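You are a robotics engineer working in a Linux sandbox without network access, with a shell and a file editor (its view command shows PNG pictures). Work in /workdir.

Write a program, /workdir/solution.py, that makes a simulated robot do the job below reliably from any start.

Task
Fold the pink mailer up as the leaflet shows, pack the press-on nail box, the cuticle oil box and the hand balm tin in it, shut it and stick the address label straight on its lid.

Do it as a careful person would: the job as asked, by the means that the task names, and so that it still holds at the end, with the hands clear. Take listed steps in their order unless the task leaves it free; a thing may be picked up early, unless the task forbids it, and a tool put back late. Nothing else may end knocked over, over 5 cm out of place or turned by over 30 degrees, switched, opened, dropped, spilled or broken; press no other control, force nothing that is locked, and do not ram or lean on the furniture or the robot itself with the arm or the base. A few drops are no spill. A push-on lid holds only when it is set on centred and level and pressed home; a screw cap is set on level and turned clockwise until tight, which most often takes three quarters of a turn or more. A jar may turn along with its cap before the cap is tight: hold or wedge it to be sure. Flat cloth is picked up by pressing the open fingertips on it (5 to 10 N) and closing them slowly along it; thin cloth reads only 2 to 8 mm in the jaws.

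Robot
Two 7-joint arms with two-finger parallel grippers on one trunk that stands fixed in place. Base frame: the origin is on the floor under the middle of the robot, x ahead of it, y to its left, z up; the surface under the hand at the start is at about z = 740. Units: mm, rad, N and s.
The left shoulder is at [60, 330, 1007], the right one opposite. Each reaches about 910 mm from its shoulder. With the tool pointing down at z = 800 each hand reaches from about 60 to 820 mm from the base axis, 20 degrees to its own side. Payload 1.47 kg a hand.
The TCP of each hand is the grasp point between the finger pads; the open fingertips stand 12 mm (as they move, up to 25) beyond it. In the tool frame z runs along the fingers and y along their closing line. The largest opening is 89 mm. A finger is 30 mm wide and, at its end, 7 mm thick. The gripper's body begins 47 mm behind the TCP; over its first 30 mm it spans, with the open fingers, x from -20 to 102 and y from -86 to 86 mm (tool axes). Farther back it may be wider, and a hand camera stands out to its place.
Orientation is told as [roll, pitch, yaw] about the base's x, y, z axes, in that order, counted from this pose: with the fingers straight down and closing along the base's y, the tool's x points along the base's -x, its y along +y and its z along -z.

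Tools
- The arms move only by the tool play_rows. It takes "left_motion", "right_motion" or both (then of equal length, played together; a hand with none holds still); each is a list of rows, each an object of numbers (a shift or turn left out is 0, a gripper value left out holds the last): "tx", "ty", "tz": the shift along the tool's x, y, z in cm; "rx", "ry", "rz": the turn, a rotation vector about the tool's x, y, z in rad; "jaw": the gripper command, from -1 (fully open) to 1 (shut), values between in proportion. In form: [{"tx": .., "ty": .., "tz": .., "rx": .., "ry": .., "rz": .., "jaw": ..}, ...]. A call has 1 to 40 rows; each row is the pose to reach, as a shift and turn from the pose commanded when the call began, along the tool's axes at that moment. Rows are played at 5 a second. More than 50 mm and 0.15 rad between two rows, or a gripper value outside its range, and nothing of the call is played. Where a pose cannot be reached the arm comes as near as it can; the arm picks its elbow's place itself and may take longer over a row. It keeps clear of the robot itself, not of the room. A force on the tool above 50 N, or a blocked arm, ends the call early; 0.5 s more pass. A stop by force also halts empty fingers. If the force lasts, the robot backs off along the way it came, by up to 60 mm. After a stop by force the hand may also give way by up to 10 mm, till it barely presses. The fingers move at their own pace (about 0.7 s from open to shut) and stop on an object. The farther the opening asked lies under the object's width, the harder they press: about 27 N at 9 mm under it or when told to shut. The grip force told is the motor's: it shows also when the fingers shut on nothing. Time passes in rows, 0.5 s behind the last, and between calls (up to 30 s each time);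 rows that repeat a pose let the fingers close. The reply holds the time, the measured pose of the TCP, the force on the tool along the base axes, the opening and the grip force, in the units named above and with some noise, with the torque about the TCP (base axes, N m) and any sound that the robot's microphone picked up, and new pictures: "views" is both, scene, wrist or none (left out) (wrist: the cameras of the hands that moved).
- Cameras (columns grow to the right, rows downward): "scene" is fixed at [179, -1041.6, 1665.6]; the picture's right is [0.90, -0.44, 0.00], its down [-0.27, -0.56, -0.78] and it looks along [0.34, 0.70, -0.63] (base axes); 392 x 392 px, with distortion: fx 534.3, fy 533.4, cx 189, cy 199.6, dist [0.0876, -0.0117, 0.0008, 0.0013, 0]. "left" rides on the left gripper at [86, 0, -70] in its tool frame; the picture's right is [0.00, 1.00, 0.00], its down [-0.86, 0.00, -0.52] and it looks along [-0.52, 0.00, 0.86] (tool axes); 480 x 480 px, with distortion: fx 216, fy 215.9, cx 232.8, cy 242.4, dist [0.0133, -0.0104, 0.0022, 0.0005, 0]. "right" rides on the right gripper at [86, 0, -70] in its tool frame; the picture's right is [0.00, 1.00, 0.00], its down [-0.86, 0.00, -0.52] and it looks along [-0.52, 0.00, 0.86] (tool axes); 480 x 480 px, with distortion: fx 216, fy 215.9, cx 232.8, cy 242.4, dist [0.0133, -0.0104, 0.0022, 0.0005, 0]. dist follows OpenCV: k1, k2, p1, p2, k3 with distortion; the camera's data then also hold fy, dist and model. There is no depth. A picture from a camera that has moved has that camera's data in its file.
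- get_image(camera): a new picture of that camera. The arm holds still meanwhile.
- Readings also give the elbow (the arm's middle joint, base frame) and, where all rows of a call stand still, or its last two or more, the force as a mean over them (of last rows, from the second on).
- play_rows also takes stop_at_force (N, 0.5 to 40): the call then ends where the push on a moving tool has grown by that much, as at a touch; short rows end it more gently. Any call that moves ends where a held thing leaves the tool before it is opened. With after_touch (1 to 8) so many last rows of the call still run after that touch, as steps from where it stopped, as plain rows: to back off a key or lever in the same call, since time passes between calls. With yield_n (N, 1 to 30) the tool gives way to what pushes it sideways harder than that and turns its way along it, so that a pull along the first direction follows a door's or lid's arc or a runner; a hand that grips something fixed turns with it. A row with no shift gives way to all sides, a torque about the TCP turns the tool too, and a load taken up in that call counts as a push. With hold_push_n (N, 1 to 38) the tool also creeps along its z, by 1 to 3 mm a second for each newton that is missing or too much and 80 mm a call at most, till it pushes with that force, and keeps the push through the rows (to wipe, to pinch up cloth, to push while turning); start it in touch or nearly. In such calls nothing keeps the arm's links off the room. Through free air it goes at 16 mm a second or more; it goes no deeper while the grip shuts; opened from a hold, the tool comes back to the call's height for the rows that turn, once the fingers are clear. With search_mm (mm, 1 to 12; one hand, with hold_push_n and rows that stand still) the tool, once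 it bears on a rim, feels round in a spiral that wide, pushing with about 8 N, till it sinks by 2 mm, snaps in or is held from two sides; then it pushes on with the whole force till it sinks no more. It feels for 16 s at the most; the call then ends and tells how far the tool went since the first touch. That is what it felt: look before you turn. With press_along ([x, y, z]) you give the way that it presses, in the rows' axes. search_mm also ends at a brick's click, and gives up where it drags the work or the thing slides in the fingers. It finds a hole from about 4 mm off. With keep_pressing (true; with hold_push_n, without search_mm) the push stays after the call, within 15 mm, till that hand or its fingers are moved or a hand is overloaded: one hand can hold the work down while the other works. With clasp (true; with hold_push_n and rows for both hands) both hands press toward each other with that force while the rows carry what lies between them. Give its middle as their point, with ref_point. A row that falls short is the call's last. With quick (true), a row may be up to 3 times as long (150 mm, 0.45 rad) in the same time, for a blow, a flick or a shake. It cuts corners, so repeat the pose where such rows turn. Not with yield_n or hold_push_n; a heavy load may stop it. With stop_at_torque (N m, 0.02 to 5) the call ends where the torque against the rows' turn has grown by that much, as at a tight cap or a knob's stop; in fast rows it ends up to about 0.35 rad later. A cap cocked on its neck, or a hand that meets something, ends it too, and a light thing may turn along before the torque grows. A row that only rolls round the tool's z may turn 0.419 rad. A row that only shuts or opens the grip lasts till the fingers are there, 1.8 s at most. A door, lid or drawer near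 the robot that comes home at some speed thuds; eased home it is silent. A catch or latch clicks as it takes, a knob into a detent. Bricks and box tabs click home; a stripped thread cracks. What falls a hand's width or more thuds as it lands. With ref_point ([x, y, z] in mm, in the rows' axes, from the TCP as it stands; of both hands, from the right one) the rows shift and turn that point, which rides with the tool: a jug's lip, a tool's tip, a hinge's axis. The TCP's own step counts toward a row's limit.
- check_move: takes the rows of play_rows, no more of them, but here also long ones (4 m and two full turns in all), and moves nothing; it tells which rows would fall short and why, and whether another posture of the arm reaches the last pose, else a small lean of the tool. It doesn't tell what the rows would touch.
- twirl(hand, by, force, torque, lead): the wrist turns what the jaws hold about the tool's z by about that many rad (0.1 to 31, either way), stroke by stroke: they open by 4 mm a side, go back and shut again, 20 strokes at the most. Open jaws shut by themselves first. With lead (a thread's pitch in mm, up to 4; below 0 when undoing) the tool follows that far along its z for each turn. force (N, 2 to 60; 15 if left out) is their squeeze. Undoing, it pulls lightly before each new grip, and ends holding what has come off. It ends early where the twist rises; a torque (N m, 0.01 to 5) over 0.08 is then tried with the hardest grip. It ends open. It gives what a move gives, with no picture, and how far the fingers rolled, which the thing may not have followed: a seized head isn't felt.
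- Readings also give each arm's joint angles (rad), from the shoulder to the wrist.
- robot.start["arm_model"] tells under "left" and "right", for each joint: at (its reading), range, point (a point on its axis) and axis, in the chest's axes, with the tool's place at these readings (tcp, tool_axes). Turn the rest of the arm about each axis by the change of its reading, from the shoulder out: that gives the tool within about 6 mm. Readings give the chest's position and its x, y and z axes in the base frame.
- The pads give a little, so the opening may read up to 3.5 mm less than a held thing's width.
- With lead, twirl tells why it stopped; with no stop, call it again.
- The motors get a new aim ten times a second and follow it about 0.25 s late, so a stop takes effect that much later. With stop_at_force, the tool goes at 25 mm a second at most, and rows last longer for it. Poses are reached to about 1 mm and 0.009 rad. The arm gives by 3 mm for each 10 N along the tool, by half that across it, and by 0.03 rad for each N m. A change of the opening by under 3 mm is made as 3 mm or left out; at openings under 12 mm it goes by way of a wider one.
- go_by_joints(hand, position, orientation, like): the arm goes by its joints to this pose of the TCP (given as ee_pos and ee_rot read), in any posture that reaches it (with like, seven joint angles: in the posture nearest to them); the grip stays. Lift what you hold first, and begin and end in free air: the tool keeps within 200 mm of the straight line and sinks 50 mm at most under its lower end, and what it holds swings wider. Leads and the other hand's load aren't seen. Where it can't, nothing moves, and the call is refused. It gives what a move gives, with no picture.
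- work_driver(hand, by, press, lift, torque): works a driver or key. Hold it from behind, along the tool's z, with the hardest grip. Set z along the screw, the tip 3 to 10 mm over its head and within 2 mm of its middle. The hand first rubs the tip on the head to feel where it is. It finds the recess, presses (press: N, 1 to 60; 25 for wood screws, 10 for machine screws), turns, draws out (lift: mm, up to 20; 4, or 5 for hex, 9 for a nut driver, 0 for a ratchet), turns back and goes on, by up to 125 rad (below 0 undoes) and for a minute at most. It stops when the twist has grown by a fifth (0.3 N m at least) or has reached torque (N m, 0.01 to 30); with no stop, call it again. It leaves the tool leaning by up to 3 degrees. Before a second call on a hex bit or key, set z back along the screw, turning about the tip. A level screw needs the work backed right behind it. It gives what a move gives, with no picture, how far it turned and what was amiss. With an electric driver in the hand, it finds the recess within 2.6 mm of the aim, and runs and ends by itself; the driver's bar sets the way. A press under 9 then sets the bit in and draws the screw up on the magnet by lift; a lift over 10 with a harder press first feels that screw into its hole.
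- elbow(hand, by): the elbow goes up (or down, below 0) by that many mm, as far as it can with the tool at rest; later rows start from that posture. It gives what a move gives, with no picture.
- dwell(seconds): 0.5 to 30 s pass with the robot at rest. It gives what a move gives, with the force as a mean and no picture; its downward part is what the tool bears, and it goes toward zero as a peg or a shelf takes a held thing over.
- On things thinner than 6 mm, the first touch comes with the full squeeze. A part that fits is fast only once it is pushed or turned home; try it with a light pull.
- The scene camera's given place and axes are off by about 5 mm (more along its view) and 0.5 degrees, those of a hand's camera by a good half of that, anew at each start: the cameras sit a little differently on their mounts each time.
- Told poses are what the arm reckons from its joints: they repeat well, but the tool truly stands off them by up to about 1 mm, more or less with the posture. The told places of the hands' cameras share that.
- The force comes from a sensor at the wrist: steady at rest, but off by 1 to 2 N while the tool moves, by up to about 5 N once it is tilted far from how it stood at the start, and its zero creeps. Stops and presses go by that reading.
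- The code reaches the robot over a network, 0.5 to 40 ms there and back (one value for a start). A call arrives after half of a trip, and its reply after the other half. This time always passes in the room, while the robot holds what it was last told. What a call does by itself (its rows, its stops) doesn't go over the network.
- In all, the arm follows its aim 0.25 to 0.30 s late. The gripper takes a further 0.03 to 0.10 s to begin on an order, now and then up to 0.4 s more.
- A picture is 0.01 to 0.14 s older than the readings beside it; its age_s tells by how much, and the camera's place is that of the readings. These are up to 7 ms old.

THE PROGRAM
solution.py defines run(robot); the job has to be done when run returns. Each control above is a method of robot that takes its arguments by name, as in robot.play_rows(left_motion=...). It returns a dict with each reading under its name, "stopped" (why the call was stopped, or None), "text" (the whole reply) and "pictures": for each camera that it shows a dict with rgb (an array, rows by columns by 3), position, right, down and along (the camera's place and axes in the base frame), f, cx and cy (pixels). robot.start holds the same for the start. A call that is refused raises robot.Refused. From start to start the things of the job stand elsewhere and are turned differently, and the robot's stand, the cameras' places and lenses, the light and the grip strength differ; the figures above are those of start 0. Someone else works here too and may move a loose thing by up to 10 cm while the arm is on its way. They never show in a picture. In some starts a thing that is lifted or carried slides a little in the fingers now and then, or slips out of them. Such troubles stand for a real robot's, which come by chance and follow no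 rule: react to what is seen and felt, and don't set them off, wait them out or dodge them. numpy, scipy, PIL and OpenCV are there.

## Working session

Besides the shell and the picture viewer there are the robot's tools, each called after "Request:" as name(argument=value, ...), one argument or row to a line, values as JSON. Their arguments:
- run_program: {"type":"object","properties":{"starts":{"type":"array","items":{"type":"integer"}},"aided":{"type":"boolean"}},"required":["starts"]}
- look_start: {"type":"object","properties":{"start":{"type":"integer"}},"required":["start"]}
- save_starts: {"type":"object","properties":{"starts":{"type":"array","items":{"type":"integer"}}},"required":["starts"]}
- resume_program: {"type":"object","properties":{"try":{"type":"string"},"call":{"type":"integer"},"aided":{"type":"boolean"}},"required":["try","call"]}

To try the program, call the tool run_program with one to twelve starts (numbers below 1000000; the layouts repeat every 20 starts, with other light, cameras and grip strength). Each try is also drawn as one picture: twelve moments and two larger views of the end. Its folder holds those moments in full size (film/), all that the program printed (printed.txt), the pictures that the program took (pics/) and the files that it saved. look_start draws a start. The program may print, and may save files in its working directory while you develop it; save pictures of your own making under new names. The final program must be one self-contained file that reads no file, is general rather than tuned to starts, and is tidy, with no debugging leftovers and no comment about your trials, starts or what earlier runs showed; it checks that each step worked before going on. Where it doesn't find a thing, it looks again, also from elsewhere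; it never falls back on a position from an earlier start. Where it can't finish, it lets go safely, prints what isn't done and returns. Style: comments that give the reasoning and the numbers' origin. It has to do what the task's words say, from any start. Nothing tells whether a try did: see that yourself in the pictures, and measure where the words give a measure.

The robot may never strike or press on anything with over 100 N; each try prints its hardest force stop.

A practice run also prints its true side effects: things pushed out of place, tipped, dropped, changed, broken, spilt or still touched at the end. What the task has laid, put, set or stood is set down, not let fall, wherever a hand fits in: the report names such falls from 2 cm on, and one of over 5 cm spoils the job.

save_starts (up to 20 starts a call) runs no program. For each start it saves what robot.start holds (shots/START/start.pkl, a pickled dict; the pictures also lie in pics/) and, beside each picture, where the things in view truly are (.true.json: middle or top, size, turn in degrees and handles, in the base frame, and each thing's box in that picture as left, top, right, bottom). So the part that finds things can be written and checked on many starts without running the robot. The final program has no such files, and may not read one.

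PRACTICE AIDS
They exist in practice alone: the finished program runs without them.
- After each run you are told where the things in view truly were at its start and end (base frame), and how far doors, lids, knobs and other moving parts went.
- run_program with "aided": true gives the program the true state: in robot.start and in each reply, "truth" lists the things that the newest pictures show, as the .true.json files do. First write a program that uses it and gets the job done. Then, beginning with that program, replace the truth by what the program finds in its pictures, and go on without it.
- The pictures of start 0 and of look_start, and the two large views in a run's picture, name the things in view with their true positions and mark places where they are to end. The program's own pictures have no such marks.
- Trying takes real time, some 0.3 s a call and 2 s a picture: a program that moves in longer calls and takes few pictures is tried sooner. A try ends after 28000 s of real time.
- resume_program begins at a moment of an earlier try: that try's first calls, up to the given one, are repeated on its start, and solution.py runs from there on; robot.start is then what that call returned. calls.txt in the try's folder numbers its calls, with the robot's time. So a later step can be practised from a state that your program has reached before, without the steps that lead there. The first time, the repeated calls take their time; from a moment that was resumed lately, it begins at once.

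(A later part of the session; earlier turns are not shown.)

```bash
cd /workdir; cat src/a_base.py src/d_bench.py src/y_main.py
```

```text
"""Fold the mailer, pack the three goods, shut it and stick the address label on its lid.

The order is the leaflet's: front and back wall up, ears in, side walls rolled over them until they
lock, goods in, wings and tuck flap in, lid down, label on. The hand cameras measure the mailer's
place and the angles of its creases before each fold, and every step is checked by sight, by touch,
by the jaws' opening or by the click of the tabs. Lengths are in mm, angles in degrees, forces in N.
"""
import re
from contextlib import suppress
from functools import partial
from typing import NamedTuple, Optional

import cv2
import numpy as np
from scipy.spatial.transform import Rotation

X, Y, Z = np.eye(3)
LEFT, RIGHT = -1, 1                      # a side is also the sign of u on that side of the mailer
NAME = {LEFT: "left", RIGHT: "right"}


class Trouble(Exception):
    """A step did not work and there is no way left to mend it."""


class Slipped(Trouble):
    """What was being carried has left the fingers."""

    def __init__(self):
        super().__init__("the thing in the hand slipped out")


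# ---------------------------------------------------------------- geometry

def vec(*parts):
    return np.array(parts, float)


def unit(v):
    return np.asarray(v, float) / np.linalg.norm(v)


def cos_sin(deg):
    return np.cos(np.radians(deg)), np.sin(np.radians(deg))


def rot(axis, deg):
    return cv2.Rodrigues(unit(axis) * np.radians(deg))[0]


def rotvec(R):
    return Rotation.from_matrix(R).as_rotvec()


def aim(along, camera_side):
    """Tool axes with the fingers pointing `along` and the camera towards `camera_side`."""
    z = unit(along)
    x = unit(camera_side - z * (z @ camera_side))
    return np.c_[x, np.cross(z, x), z]


DOWN = aim(-Z, -X)                       # the orientation that the robot calls [0, 0, 0]
OPEN = 89.0                              # the largest opening of the jaws
WRIST = 247.0                            # from the TCP back to the wrist
REACH = 340.0, 680.0                     # from the shoulder to the wrist, with a margin to both ends


def upright(side, yaw):
    """Fingers down, with the camera towards the robot (0), the other hand (90) or outwards (270)."""
    return rot(Z, -side * yaw) @ DOWN


def tip_length(gap):
    """How far the fingertips stand beyond the TCP: they swing on 58.8 mm links, 25 at the most."""
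    return 25.0 - 58.8 + np.sqrt(58.8 ** 2 - (gap / 2 - 8) ** 2)


class Pose(NamedTuple):
    """A pose of the TCP and the opening to ask for (None leaves the fingers alone)."""
    p: np.ndarray
    R: np.ndarray
    gap: Optional[float] = None

    def shifted(self, by):
        return self._replace(p=self.p + by)

    def raised(self, mm):
        return self.shifted(Z * mm)

    def backed(self, mm):
        return self.shifted(-self.R[:, 2] * mm)

    def opened(self, gap):
        return self._replace(gap=gap)

    def turned(self, axis, point, deg):
        R = rot(axis, deg)
        return Pose(point + R @ (self.p - point), R @ self.R, self.gap)


def tips_at(point, R, gap):
    """The pose that puts the middle between the fingertips at `point`."""
    return Pose(np.asarray(point, float) - R[:, 2] * tip_length(gap), R, gap)


class Frame:
    """A level frame: origin and turn about the vertical. Calling it maps a pose to the base."""

    def __init__(self, origin, yaw):
        self.origin, self.yaw, self.R = np.asarray(origin, float), float(yaw), rot(Z, yaw)

    def __call__(self, pose):
        return Pose(self.origin + self.R @ pose.p, self.R @ pose.R, pose.gap)

    def local(self, pose):
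        return Pose(self.R.T @ (pose.p - self.origin), self.R.T @ pose.R, pose.gap)

    def point(self, *uvw):
        return self.origin + self.R @ vec(*uvw)

    def way(self, *uvw):
        return self.R @ vec(*uvw)


def between(keys, steps):
    """The rows of `keys` with `steps` equal steps from each to the next, without the first."""
    keys = np.array(keys, float)
    return [a + (b - a) * (i + 1) / steps for a, b in zip(keys, keys[1:]) for i in range(steps)]


# ---------------------------------------------------------------- the arms

class Arms:
    """Both arms, driven by absolute poses. Paths and goals are dicts keyed by side."""

    ROW_MM, ROW_RAD = 48.0, 0.145        # just inside what play_rows allows between two rows
    ROWS = 40                            # and the most rows that one call takes

    def __init__(self, robot):
        self.robot, self.reply, self.heard, self.carrying = robot, robot.start, "", None
        self.at = {side: self.measured(side) for side in NAME}
        chest, axes = vec(*robot.start["chest position"]), np.array(robot.start["chest axes"])
        self.shoulder = {side: chest + robot.start["arm_model"][NAME[side]]["point"][1] @ axes for side in NAME}

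    def reading(self, side, what):
        return np.array(self.reply[f"{NAME[side]}_{what}"], float)

    def measured(self, side):
        R = Rotation.from_euler("xyz", self.reading(side, "ee_rot")).as_matrix() @ DOWN
        return Pose(self.reading(side, "ee_pos"), R)

    def gap(self, side):
        return float(self.reading(side, "grip_width"))

    def take(self, reply):
        self.reply = reply
        self.heard += " ".join(line for line in reply["text"].split("\n") if "heard" in line)

    def rows(self, side, poses):
        """Absolute poses as rows of play_rows: shifts in cm and turns from the pose last commanded."""
        start, rows = self.at[side], []
        for pose in poses:
            numbers = np.r_[start.R.T @ (pose.p - start.p) / 10, rotvec(start.R.T @ pose.R)]
            rows.append(dict(zip(("tx", "ty", "tz", "rx", "ry", "rz"), map(float, numbers))))
            if pose.gap is not None:
                rows[-1]["jaw"] = float(np.clip(1 - 2 * pose.gap / OPEN, -1, 1))
        return rows

    def subdivided(self, paths, mm, rad):
        """The paths cut into rows no longer than that, both hands keeping in step."""
        out = {side: [self.at[side]] for side in paths}
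        for goals in zip(*paths.values()):
            legs = [(out[side], out[side][-1], goal, rotvec(out[side][-1].R.T @ goal.R))
                    for side, goal in zip(paths, goals)]
            n = max(max(np.linalg.norm(b.p - a.p) / mm, np.linalg.norm(turn) / rad, 1)
                    for _, a, b, turn in legs)
            n = int(np.ceil(n))
            for path, a, b, turn in legs:
                path += [Pose(a.p + (b.p - a.p) * t, a.R @ cv2.Rodrigues(turn * t)[0], b.gap)
                         for t in np.arange(1, n + 1) / n]
        return {side: path[1:] for side, path in out.items()}

    def play(self, paths, step=ROW_MM, **options):
        """Follow the paths. Returns True if a touch (stop_at_force) ended them early."""
        paths = self.subdivided(paths, step, self.ROW_RAD)
        while paths:
            part = {side: path[:self.ROWS] for side, path in paths.items()}
            motions = {f"{NAME[side]}_motion": self.rows(side, path) for side, path in part.items()}
            self.take(self.robot.play_rows(**motions, **options))
            stopped, text = self.reply["stopped"], self.reply["text"]
            short = re.search(r"row (\d+): [^)]*short by ([\d.]+) mm", text)
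            for side, path in part.items():
                lost = stopped or short or "hold_push_n" in options
                self.at[side] = self.measured(side) if lost else path[-1].opened(None)
            for side in NAME:
                # A hand that gave way or crept has a new aim; once it is free, that is where it is.
                free = np.linalg.norm(self.reading(side, "force")) < 3
                if free and np.linalg.norm(self.measured(side).p - self.at[side].p) > 2.5:
                    self.at[side] = self.measured(side)
            done = self.ROWS
            if stopped and "held thing left" in stopped and self.carrying:
                raise Slipped()
            elif stopped and "held thing left" in stopped:
                # Card that springs off a finger also counts as a thing leaving the hand.
                done = int(re.search(r"stopped in row (\d+)", text).group(1)) - 1
            elif stopped and "stop_at_force" in options:
                return True
            elif stopped:
                raise Trouble(f"a move was stopped: {stopped}")
            elif short and float(short.group(2)) > 15:
                raise Trouble("a pose was out of reach")
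            elif short:
                done = int(short.group(1))               # a row that falls short ends the call
            paths = {side: path[done:] for side, path in paths.items() if path[done:]}
            paths = paths and self.subdivided(paths, self.ROW_MM, self.ROW_RAD)
        return False

    def move(self, side, *poses, **options):
        return self.play({side: poses}, **options)

    def grip(self, side, gap, rows=5):
        """Work the fingers in place and tell the opening at which they end."""
        self.move(side, *[self.at[side].opened(gap)] * rows)
        return self.gap(side)

    @staticmethod
    def lean_and_yaw(R, near):
        """Split an orientation into a lean from the vertical and the yaw nearest to `near`."""
        axis = np.cross(-Z, R[:, 2])
        lean = axis / max(np.linalg.norm(axis), 1e-9) * np.arctan2(np.linalg.norm(axis), -R[2, 2])
        level = cv2.Rodrigues(-lean)[0] @ R @ DOWN.T
        return lean, near + (np.degrees(np.arctan2(level[1, 0], level[0, 0])) - near + 180) % 360 - 180

    def fly(self, goals):
        """Go straight through free air, turning the way round that keeps the wrist off its stop.
        The last joint is at its middle with the camera pointing away from the shoulder, which over
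        the table is a yaw of about 150 degrees for the left hand and -150 for the right."""
        ends = {}
        for side, goal in goals.items():
            ends[side] = (self.at[side], *self.lean_and_yaw(self.at[side].R, -side * self.yaw(side)),
                          goal, *self.lean_and_yaw(goal.R, -side * 150))
        n = max(max(np.linalg.norm(b.p - a.p) / 45, 1,
                    np.hypot(np.linalg.norm(lean1 - lean0), np.radians(yaw1 - yaw0)) / 0.135)
                for a, lean0, yaw0, b, lean1, yaw1 in ends.values())
        n = int(np.ceil(n))
        self.play({side: [Pose(a.p + (b.p - a.p) * t,
                               cv2.Rodrigues(lean0 + (lean1 - lean0) * t)[0]
                               @ rot(Z, yaw0 + (yaw1 - yaw0) * t) @ DOWN, b.gap)
                          for t in np.arange(1, n + 1) / n]
                   for side, (a, lean0, yaw0, b, lean1, yaw1) in ends.items()})

    def yaw(self, side):
        """The hand's yaw, counted as in `upright`."""
        wrist = np.degrees(self.reading(side, "joint angles")[6])
        return -side * self.lean_and_yaw(self.at[side].R, -side * (150 + wrist))[1]

    def in_order(self, side, spread):
        """Rows drag the upper arm round, in the end against its stops. The elbow belongs over the line
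        to the hand, or `spread` 35 degrees outwards, which the wrist needs to lean out with its camera
        towards the robot."""
        angles = np.degrees(self.reading(side, "joint angles"))
        return abs(angles[2] - 90 * spread) < 30 and (angles[1] > 25 or not spread)

    def turn(self, side, yaw, spread=False):
        """Turn the upright hand in free air, and put the arm in order."""
        p = self.at[side].p
        inwards = side * np.degrees(np.arctan2(*(p - self.shoulder[side])[1::-1]))
        # The joints of an arm that reaches straight for the hand, and how they differ with the elbow out.
        elbow = np.degrees(self.reading(side, "joint angles")[3])
        like = vec(inwards, 0, 0, elbow, 0, 65, inwards + yaw - 180)
        like += spread * vec(-90, 35, 95, 0, -35, 7, 15)
        if not self.in_order(side, spread) or abs(self.yaw(side) - yaw) > 90:
            with suppress(self.robot.Refused):
                self.take(self.robot.go_by_joints(hand=NAME[side], position=p.tolist(),
                                                  orientation=[0.0, 0.0, float(np.radians(-side * yaw))],
                                                  like=np.radians(like).tolist()))
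                self.at[side] = self.measured(side) if self.reply["stopped"] else Pose(p, upright(side, yaw))
        if abs(self.yaw(side) - yaw) > 1:
            self.fly({side: Pose(p, upright(side, yaw))})

    def eased(self, side, pose):
        """The pose, leant about its fingertips if the arm would be stretched or folded up. Away from
        the shoulder it leans 14 degrees at most, which the wrist can still follow."""
        to_wrist = pose.backed(WRIST).p - self.shoulder[side]
        excess = np.linalg.norm(to_wrist) - np.clip(np.linalg.norm(to_wrist), *REACH)
        return pose.turned(np.cross(to_wrist, Z), pose.backed(-tip_length(pose.gap)).p,
                           max(np.degrees(excess / WRIST), -14))

    def press(self, side, newtons, keep=False):
        """Creep straight down until the hand pushes with that force."""
        along = [float(c) for c in self.at[side].R.T @ -Z]
        self.take(self.robot.play_rows(**{f"{NAME[side]}_motion": [{}] * 6}, hold_push_n=newtons,
                                       press_along=along, keep_pressing=keep))
        self.at[side] = self.measured(side)

    def ease(self, side):
        """Give way until the load is gone: the arm yields 0.3 mm/N along the tool, half that across."""
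        R = self.at[side].R
        self.move(side, self.at[side].shifted(R @ (R.T @ self.reading(side, "force") * (0.15, 0.15, 0.3))))


# ---------------------------------------------------------------- the bench

# The wrist's yaw, and how far ahead of, beside and above the blank's middle the hands look from.
SURVEY = [(25, 40, 150, 270), (110, 0, 175, 200), (190, -40, 150, 270), (270, 0, 150, 170), (280, 40, 110, 280)]


class Bench:
    """What is known of the table and the things on it, and the looking that keeps it up to date."""

    def __init__(self, robot):
        self.robot, self.arms = robot, Arms(robot)
        self.cameras = {side: Camera() for side in NAME}
        # Until the blank has been seen: the middle of the room that both hands reach.
        self.mailer = {**FLAT, "x": 520.0, "y": 0.0, "z": 740.0, "yaw": -90.0}
        self.edge, self.things, self.holder = None, {}, None

    @property
    def box(self):
        return frame_of(self.mailer)

    def locked(self, side):
        return self.mailer["inner", side] > 90

    def look(self, *sides):
        return [View(self.robot.get_image(camera=NAME[side])["pictures"][NAME[side]], self.cameras[side])
                for side in sides]

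    def survey(self):
        """Find the blank, the table's edge and the other things, and calibrate both cameras.
        Seen with the wrist turned four ways and from two heights, the blank's known outline tells
        each camera's error from the blank's own place and from the height of the table."""
        def coarsely(views):
            model, score = search(views, mailer_shape, self.mailer, PINK, self.mailer["z"], 320,
                                  range(-150, -29, 4), cell=4)
            self.mailer = model if score > 0.6 else self.mailer

        coarsely([View(self.robot.start["pictures"][NAME[side]], self.cameras[side]) for side in NAME])
        missing = ["flat mailer"]
        for extra in (0, 30, 60):
            pairs, x, y = [], min(self.mailer["x"], 520), np.clip(self.mailer["y"], -120, 120)
            for yaw, ahead, aside, height in SURVEY:
                place = vec(x + ahead, y, self.mailer["z"] + height + extra)
                self.arms.fly({s: Pose(place - s * aside * Y, upright(s, yaw), 60) for s in NAME})
                for side in NAME:
                    self.arms.turn(side, yaw)
                pairs.append(self.look(LEFT, RIGHT))
            views = []
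            for camera, its_views in zip(self.cameras.values(), zip(*pairs)):
                camera.balance(its_views)
                views += [View(view.picture, camera) for view in its_views]
            coarsely(views)
            model, agreeing = fit(views, mailer_shape, self.mailer, dict(x=10, y=10, z=1, yaw=5), PINK,
                                  [camera.mount for camera in self.cameras.values()])
            if agreeing > 600:                           # a third of the blank's outline
                self.mailer, self.edge = model, table_edge(views, model)
                # The search covers all that the right hand reaches for the label, the left for the goods.
                for block, u in ((LABEL, 320), *((good, -280) for good in GOODS)):
                    x, y, z = self.box.point(u, 50, FEEDER.height * (block is LABEL))
                    self.things[block] = dict(x=x, y=y, z=z, yaw=-90.0)
                missing = [block.name for block in self.things if not self.find(block, views, 300)]
                if not missing:
                    return
        raise Trouble(f"not found: {', '.join(missing)}")

    def find(self, block, views, span):
        """Look for a thing up to `span` from where it was last seen, and tell if it is there."""
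        model = self.things[block]
        yaws = [0] if block.round else range(-180, 0, 10)
        model, _ = search(views, block.shape, model, block.colour, model["z"] + block.height, span, yaws)
        model, agreeing = fit(views, block.shape, model, dict(x=10, y=10, yaw=10), block.colour, spacing=4)
        found = agreeing > 0.3 * block.length and likeness(views, block.shape(model), block.colour) > 0.6
        if found:
            self.things[block] = model
        return found

    def see_mailer(self, sides, angles=None):
        """Measure the mailer's place and the named creases (name: how far off it may be)."""
        views, model = self.look(*sides), self.mailer
        for attempt in range(3):
            model, agreeing = fit(views, mailer_shape, model, {"x": 5, "y": 5, "yaw": 3, **(angles or {})}, PINK)
            # The silhouette must match the pink patch, and about a wall's length of outline agree.
            if likeness(views, mailer_shape(model), PINK) > 0.85 and agreeing > 150:
                self.mailer = model
                return views
            # It isn't where it was left: search around, and then once more with new pictures.
            views = self.look(*sides) if attempt else views
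            model = self.shoved(views[0])
        raise Trouble("the mailer does not look as it should")

    def shoved(self, view):
        """The mailer's likeliest place if it has been pushed, by somewhat over 10 cm at the most."""
        yaws = self.mailer["yaw"] + np.arange(-44, 45, 4)
        return search([view], mailer_shape, self.mailer, PINK, self.mailer["z"], 130, yaws)[0]

    def see_afresh(self):
        """Measure the mailer without relying on where it was, or on how its walls and lid stood."""
        views = self.look(LEFT, RIGHT)
        for again in range(2):
            for side in NAME:
                if self.mailer["top", side]:
                    self.choose(views, [side_wall(side, LOCKED), side_wall(side, SPRUNG)])
            loose = ["lid"] if self.locked(LEFT) else ["front", "back", "lid"]
            self.try_angles(views, loose * 2)
            self.choose(views, [self.mailer, *map(self.shoved, views)])
        self.see_mailer([LEFT, RIGHT], dict.fromkeys(loose, 10))

    def choose(self, views, changes):
        """Make the one of these changes to the mailer's model that the pictures agree with best."""
        self.mailer = max(({**self.mailer, **change} for change in changes),
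                          key=lambda model: likeness(views, mailer_shape(model), PINK))

    def try_angles(self, views, names):
        """Find these creases' angles to 10 degrees, one after the other, wherever they stand."""
        for name in names:
            self.choose(views, [{name: float(deg)} for deg in range(90, -11, -10)])

    def clear_hands(self):
        """Set down what is carried, let go of everything and wait beside the mailer."""
        arms, carrier = self.arms, self.arms.carrying
        arms.carrying = self.holder = None
        with suppress(Trouble, self.robot.Refused):
            if carrier:
                arms.move(carrier, arms.at[carrier].raised(self.mailer["z"] - arms.at[carrier].p[2]), stop_at_force=3)
        for side in NAME:
            with suppress(Trouble, self.robot.Refused):
                if arms.at[side].p[2] < self.mailer["z"] + 190:
                    arms.grip(side, min(arms.gap(side) + 22, OPEN), rows=4)
                    arms.move(side, arms.at[side].backed(70))
                self.hover(side, 270)

    def hover(self, side, yaw, gap=OPEN, spread=False):
        """Wait above the table, well beside the mailer: when the arm is put in order the hand swings
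        by up to 90 mm inwards and 50 down, and its camera must still clear the lid."""
        now = self.arms.yaw(side)
        on_the_way = yaw if abs(now - yaw) < 90 else np.clip(now, 25, 280)
        self.arms.fly({side: Pose(self.box.point(side * 290, -30, 255), upright(side, on_the_way), gap)})
        self.arms.turn(side, yaw, spread)

    def inspect(self, side, yaw, angles, spread=False, out=140):
        """Bring that hand's camera close and measure the mailer with both cameras."""
        if abs(self.arms.yaw(side) - yaw) > 45 or not self.arms.in_order(side, spread):
            self.hover(side, yaw, spread=spread)
        self.arms.fly({side: Pose(self.box.point(side * out, -20, 210), upright(side, yaw), OPEN)})
        return self.see_mailer([side, -side], angles)

    def roomiest(self, body, xs, wish, tall=(), low=()):
        """Where to put the mailer, square to the robot. The rectangles (u0, u1, v0, v1) of its `body`
        must keep off everything on the way there; of the room for the hands, `low` must be clear of
        everything and `tall` of the feeder. A nudge does the goods no harm, so they count less; with
        room to spare, the place nearest to `wish` wins."""
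        places = np.stack(np.meshgrid(xs, np.arange(-220, 221, 5.0)), -1).reshape(-1, 2)
        cost = 0.003 * ((places - wish) ** 2).sum(1)
        now, label = self.box, frame_of(self.things[LABEL])
        feeder = dict(zip("xyz", label.point(0, FEEDER_BEHIND, -FEEDER.height)), yaw=label.yaw)
        for block, model in {**self.things, FEEDER: feeder}.items():
            points, depths = block.border(model)[:, :2], []
            for t in (0.25, 0.5, 0.75, 1):
                offsets = points - (now.origin[:2] * (1 - t) + places * t)[:, None]
                u, v = (offsets @ rot(Z, now.yaw * (1 - t) - 90 * t)[:2, :2]).T
                room = [] if t < 1 else [*low] if block in GOODS else [*low, *tall]
                depths += [np.min([u - u0, u1 - u, v - v0, v1 - v], 0).max(0) for u0, u1, v0, v1 in body + room]
            cost += (0.1 if block in GOODS else 1.0) * np.maximum(np.max(depths, 0) + 15, 0) ** 2
        return Frame((*places[cost.argmin()], self.mailer["z"]), -90)

    def slide(self, side, goal):
        """Slide the mailer to `goal` with the hand that grips it, 1 mm up so that it doesn't bind."""
        pose = goal(self.box.local(self.arms.at[side]))
        self.arms.move(side, self.arms.at[side].raised(1), pose.raised(1), pose, step=20)
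        self.mailer.update(x=goal.origin[0], y=goal.origin[1], yaw=goal.yaw)


def table_edge(views, blank):
    """The x of the table's front edge: where, before the blank, the dull floor turns to strongly
    coloured wood. Edges down on the floor shift from view to view, so only this one adds up."""
    centre, half, cell, rise = (blank["x"] - 170, blank["y"]), 100, 2.0, 0
    for view in views:
        wood, colour, pink = (view.on_plane(image, centre, blank["z"], half, cell)
                              for image in (view.mask(WOOD), np.abs(view.chroma), view.mask(PINK)))
        step = (colour[3:] - colour[:-3]) / np.maximum(colour[3:], 30)
        rise += ((step > 0.25) & (wood[3:] > 0.9) & (colour[:-3] > 0) & (pink[:-3] < 0.5)).sum(1) * cell
    best = rise.argmax()
    near = np.abs(np.arange(len(rise)) - best) < 5
    if rise[best] < max(500, 1.5 * rise[~near].max()):
        raise Trouble("the table's edge was not found")
    return float(centre[0] + (np.average(np.flatnonzero(near), weights=rise[near]) + 1.5 - half) * cell)


# ---------------------------------------------------------------- the job

STEPS = [("find the things", Bench.survey),
         ("raise the front wall", raise_front_wall),
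         ("raise the back wall", crease_back_wall),
         ("fold the left ears in", partial(fold_ears, side=LEFT)),
         ("fold the right ears in", partial(fold_ears, side=RIGHT)),
         ("roll the left side wall", roll_left_side),
         ("roll the right side wall", roll_right_side),
         ("set the tray in place", place_tray),
         ("pack the goods", pack_goods),
         ("fold the lid's flaps", crease_lid),
         ("shut the lid", shut_lid),
         ("lay the label on", lay_label),
         ("press the label down", rub_label)]


def carry_out(bench, name, step):
    """Try a step up to three times, and tell if it is done. After a mishap the hands let go, and the
    mailer is measured anew."""
    for attempt in range(3):
        try:
            if attempt and bench.things:
                bench.see_afresh()
            step(bench)
            return True
        except (Trouble, bench.robot.Refused) as trouble:
            print(f"Could not {name}: {trouble}.")
            bench.clear_hands()
    return False


def run(robot):
    bench = Bench(robot)
    for number, (name, step) in enumerate(STEPS):
        if not carry_out(bench, name, step):
            print(f"Not done: {', '.join(name for name, _ in STEPS[number:])}.")
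            return
    bench.clear_hands()
```

```bash
cd /workdir; cat f.sh; cat rolls.py; cat sq.py; cat src/z_dev.py; cat mont.py
```

```text
# f.sh run from [n]
python3 lc.py "$1" "$2" ${3:-999} 2>/dev/null | sed -E 's/ q\[[^]]*\]//g; s/ hand=.*//; s/ t=[0-9.]+ +/ /' | cut -c1-${4:-200}
import sys,glob,re
# state after each call of roll_side, cumulative truth
for d in sorted(sum([glob.glob('/workdir/runs/%s_start*'%a) for a in sys.argv[1:]],[])):
    try: L=open(d+'/log.txt').read().split('\n')
    except: continue
    st={}; out={}; cur=None; step=None
    for l in L:
        if l.startswith('==== STEP'): step=int(l.split()[2]); n=0
        if l.startswith('#') and 'picture' not in l: cur=l
        if l.startswith('      T '):
            for k,v in re.findall(r'([A-Z]+)=(-?[\d.]+)',l): st[k]=float(v)
            if step in(5,6) and 'roll_side' in cur and re.search(r' [lr](2\d|13) ',cur+' '):
                s='L' if step==5 else 'R'
                out.setdefault(step,[]).append('%d/%d/%d%s'%(st.get(s+'OW',0),st.get(s+'WT',0),st.get(s+'IW',0),'c' if 'click' in cur else '')+('[B%d F%d]'%(st.get('BW',0),st.get('FW',0)) if len(out.get(step,[]))==1 else ''))
    print(d[-11:].replace('start',''),' | '.join(' '.join(v[:4])+(' +%d'%(len(v)-4) if len(v)>4 else '') for v in out.values()))
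import sys,glob,re
for d in sorted(sum([glob.glob('/workdir/runs/%s_start*'%a) for a in sys.argv[1:]],[])):
    try: L=open(d+'/log.txt').read().split('\n')
    except: continue
    st={}; rec=[]; cur=None
    for l in L:
        if l.startswith('#') and 'picture' not in l: cur={'h':l}; rec.append(cur)
        elif l.startswith('      T ') and cur:
            for k,v in re.findall(r'([A-Z]+)=(-?[\d.]+)',l): st[k]=float(v)
            cur['st']=dict(st)
        elif l.startswith('      l') and cur:
            for h,p,F,w,f in re.findall(r'([lr]) \[([^]]*)\] F\[([^]]*)\] w([\d.]+)/(-?\d+)',l): cur[h]=([float(x) for x in p.split()],[int(x) for x in F.split()],float(w),int(f))
    i=next((i for i,r in enumerate(rec) if 'square_walls' in r['h'] and 'hold_push_n' in r['h']),None)
    if i is None: continue
    j=next((k for k in range(i,len(rec)) if 'roll_side' in rec[k]['h']),len(rec)-1)
    def a(r): s=r.get('st',{}); return '%4.1f/%4.1f'%(s.get('BW',0),s.get('FW',0))
    print(d[-11:].replace('start',''),'grip',rec[i]['r'][3],'/',rec[i]['l'][3],a(rec[i-1]),'dz %.0f'%(rec[i-1]['r'][0][2]-rec[i]['r'][0][2]),' '.join('F%d %s'%(r['r'][1][2],a(r)) for r in rec[i:i+5]),'|',a(rec[j]))


# ---- development only
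import pickle, time, traceback
np.set_printoptions(precision=1, suppress=True, linewidth=170)
def log(*a):
    DEV.f.write(' '.join(map(str, a)) + '\n'); DEV.f.flush()
def short_angles(truth):
    return ' '.join(('%s=%.1f' if FINE else '%s=%.0f') % (''.join(w[0] for w in t['name'].split()[2:]).upper(), t['now']) for n, t in sorted(truth.items()) if 'now' in t and abs(t['now']) > 1.5)
class Logged:
    def __init__(s, r):
        s.r = r; s.start = r.start; s.Refused = r.Refused; s.n = 0; s.pics = 0; s.truth = {t['name']: t for t in r.start.get('truth', [])}; s.fresh = {}; s.f = open('log.txt', 'w')
    def __getattr__(s, name):
        def call(**kw):
            out = getattr(s.r, name)(**kw); s.n += 1
            s.fresh = {t['name']: t for t in out.get('truth', [])}; s.truth.update(s.fresh)
            notes = [l[:230] for l in out['text'].split('\n') if not l.startswith(('time', 'left_', 'right_', 'chest', 'left joints allow', 'right joints allow', 'stops so far', 'taken'))]
            where = '/'.join('%s:%d' % (f.name, f.lineno) for f in traceback.extract_stack()[:-1] if f.filename == traceback.extract_stack()[-1].filename and f.name not in ('run', 'play', 'move', 'call', 'w', '<listcomp>'))
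            if name == 'get_image':
                s.pics += 1; s.f.write('#%d picture %s\n' % (s.n, kw['camera'])); return out
            s.f.write('#%d %s t=%s %s %s %s %s\n' % (s.n, where, out.get('time'), name.replace('play_rows', ''), ''.join('%s%d' % (k[0], len(v)) for k, v in kw.items() if k.endswith('motion')), ' '.join('%s=%s' % (k, v) for k, v in kw.items() if not k.endswith('motion') and k != 'press_along'), ('!! ' + ' | '.join(notes)) if notes else ''))
            if 'left_ee_pos' in out:
                s.f.write('     ' + ''.join(' %s %s F%s w%.1f/%.0f q%s' % (h[0], np.array(out[h + '_ee_pos']).round().astype(int), np.array(out[h + '_force']).round().astype(int), out[h + '_grip_width'], out[h + '_finger_force'], np.degrees(out[h + '_joint angles']).round().astype(int)) for h in ('left', 'right')) + '\n')
            m = s.fresh.get('pink mailer')
            if s.fresh: s.f.write('      T %s %s\n' % (m and '(%d %d %d %d %d)' % (*m['centre'], m['yaw'], m['tilt']), short_angles(s.fresh)))
            s.f.flush()
            return out
        return call
_fit = fit
def fit(views, shape, model, free, colour, *a, **k):
    m, ag = _fit(views, shape, model, free, colour, *a, **k)
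    name = 'pink mailer' if shape is mailer_shape else getattr(getattr(shape, '__self__', None), 'name', 'address label'); t = DEV.truth.get(name)
    err = t and np.array([m['x'] - t['centre'][0], m['y'] - t['centre'][1], (m['yaw'] - t['yaw'] + 90) % 180 - 90])
    log('FIT', name, 'agree %.0f' % ag, 'like', round(float(likeness(views, shape(m), colour)), 2), [round(float(likeness([v], shape(m), colour)), 2) for v in views] if len(views) == 2 else '', ' '.join('%s=%.1f' % (k if isinstance(k, str) else k[0] + '%+d' % k[1], m[k]) for k in free), 'ERR', err, short_angles(DEV.truth) if shape is mailer_shape else '')
    DEV.fits.append((DEV.n, name, dict(m), [(v.position, v.mount.copy()) for v in views])) if hasattr(DEV, 'fits') else None
    return m, ag
_search = search
def search(views, shape, model, *a, **k):
    m, sc = _search(views, shape, model, *a, **k)
    name = 'pink mailer' if shape is mailer_shape else shape.__self__.name; t = DEV.truth.get(name)
    log('SEARCH', name, 'score %.2f' % sc, 'moved', np.array([m['x'] - model['x'], m['y'] - model['y']]), 'ERR', t and np.array([m['x'] - t['centre'][0], m['y'] - t['centre'][1], (m['yaw'] - t['yaw'] + 90) % 180 - 90]), t and (t['centre'], t.get('tilt')))
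    return m, sc
_room = Bench.roomiest
def w(self, *a, **k):
    F = _room(self, *a, **k); log('ROOM', F.origin); return F
Bench.roomiest = w
RESUME = None; FINE = True
#RESUME
_run = run
class Enough(BaseException): pass
def run(robot):
    global DEV
    DEV = Logged(robot); DEV.__dict__['fits'] = []; states = {}; first = [0]
    if RESUME:
        first[0], DEV.n, st, at = pickle.loads(RESUME); init = Bench.__init__
        def w(bench, robot):
            init(bench, robot); bench.__dict__.update(st)
            bench.things = {b: st['things'][b.name] for b in GOODS + (LABEL,) if b.name in st['things']}
            bench.arms.at = {s: Pose(*at[s]) for s in NAME}; bench.cameras = {s: Camera() for s in NAME}
            for s in NAME: bench.cameras[s].__dict__.update(st['cameras'][s])
        Bench.__init__ = w
    def wrap(number, name, step):
        def w(bench):
            if number < first[0]: return
            first[0] = 0
            st = {k: v for k, v in bench.__dict__.items() if k not in ('robot', 'arms')}; st['cameras'] = {s: dict(c.__dict__) for s, c in bench.cameras.items()}; st['things'] = {b.name: m for b, m in bench.things.items()}
            states.setdefault(number, pickle.dumps((number, DEV.n, st, {s: tuple(p) for s, p in bench.arms.at.items()}))); pickle.dump(states, open('states.pkl', 'wb'))
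            log('==== STEP', number, name, 'call', DEV.n)
            if number == LAST: raise Enough()
            try: step(bench)
            except (Trouble, robot.Refused) as e:
                print('TROUBLE in', number, 'call', DEV.n); log('TROUBLE', e); bench.look(LEFT, RIGHT); raise
            if number == 0: log('MOUNTS', [(c.mount, (c.gains*100).round()) for c in bench.cameras.values()], 'edge', bench.edge)
        return w
    STEPS[:] = [(name, wrap(i, name, step)) for i, (name, step) in enumerate(STEPS)]
    try: _run(DEV); print('END')
    except Enough: print('ENOUGH')
    except Exception: print('CRASH', traceback.format_exc()[-600:])
    finally: pickle.dump(DEV.fits, open('fits.pkl', 'wb'))
LAST = None
import sys,glob,cv2,numpy as np,os
# mont.py run cam size idx...   (idx: picture numbers, or 'last:N')
run=sorted(glob.glob('/workdir/runs/%s*'%sys.argv[1]))[-1] if sys.argv[1]!='-' else sorted(glob.glob('/workdir/runs/*'))[-1]
cams=sys.argv[2].split(','); S=int(sys.argv[3])
fs=sorted(f for f in glob.glob(run+'/pics/*.png') if any(f.endswith(c+'.png') for c in cams))
a=sys.argv[4:]
if a and a[0].startswith('last'): fs=fs[-int(a[0][5:]):]
elif a: fs=[f for f in fs if int(os.path.basename(f)[:3]) in map(int,a)]
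ims=[cv2.resize(cv2.imread(f),(S,S),interpolation=cv2.INTER_AREA if S<400 else cv2.INTER_CUBIC) for f in fs]
for im,f in zip(ims,fs): cv2.putText(im,os.path.basename(f)[:-4],(5,15),0,0.5,(0,255,255),1)
n=min(len(ims),max(1,1280//S))
while len(ims)%n: ims.append(ims[0]*0)
cv2.imwrite('/workdir/v/a.png',np.vstack([np.hstack(ims[i:i+n]) for i in range(0,len(ims),n)])); print(run,[os.path.basename(f) for f in fs])
```

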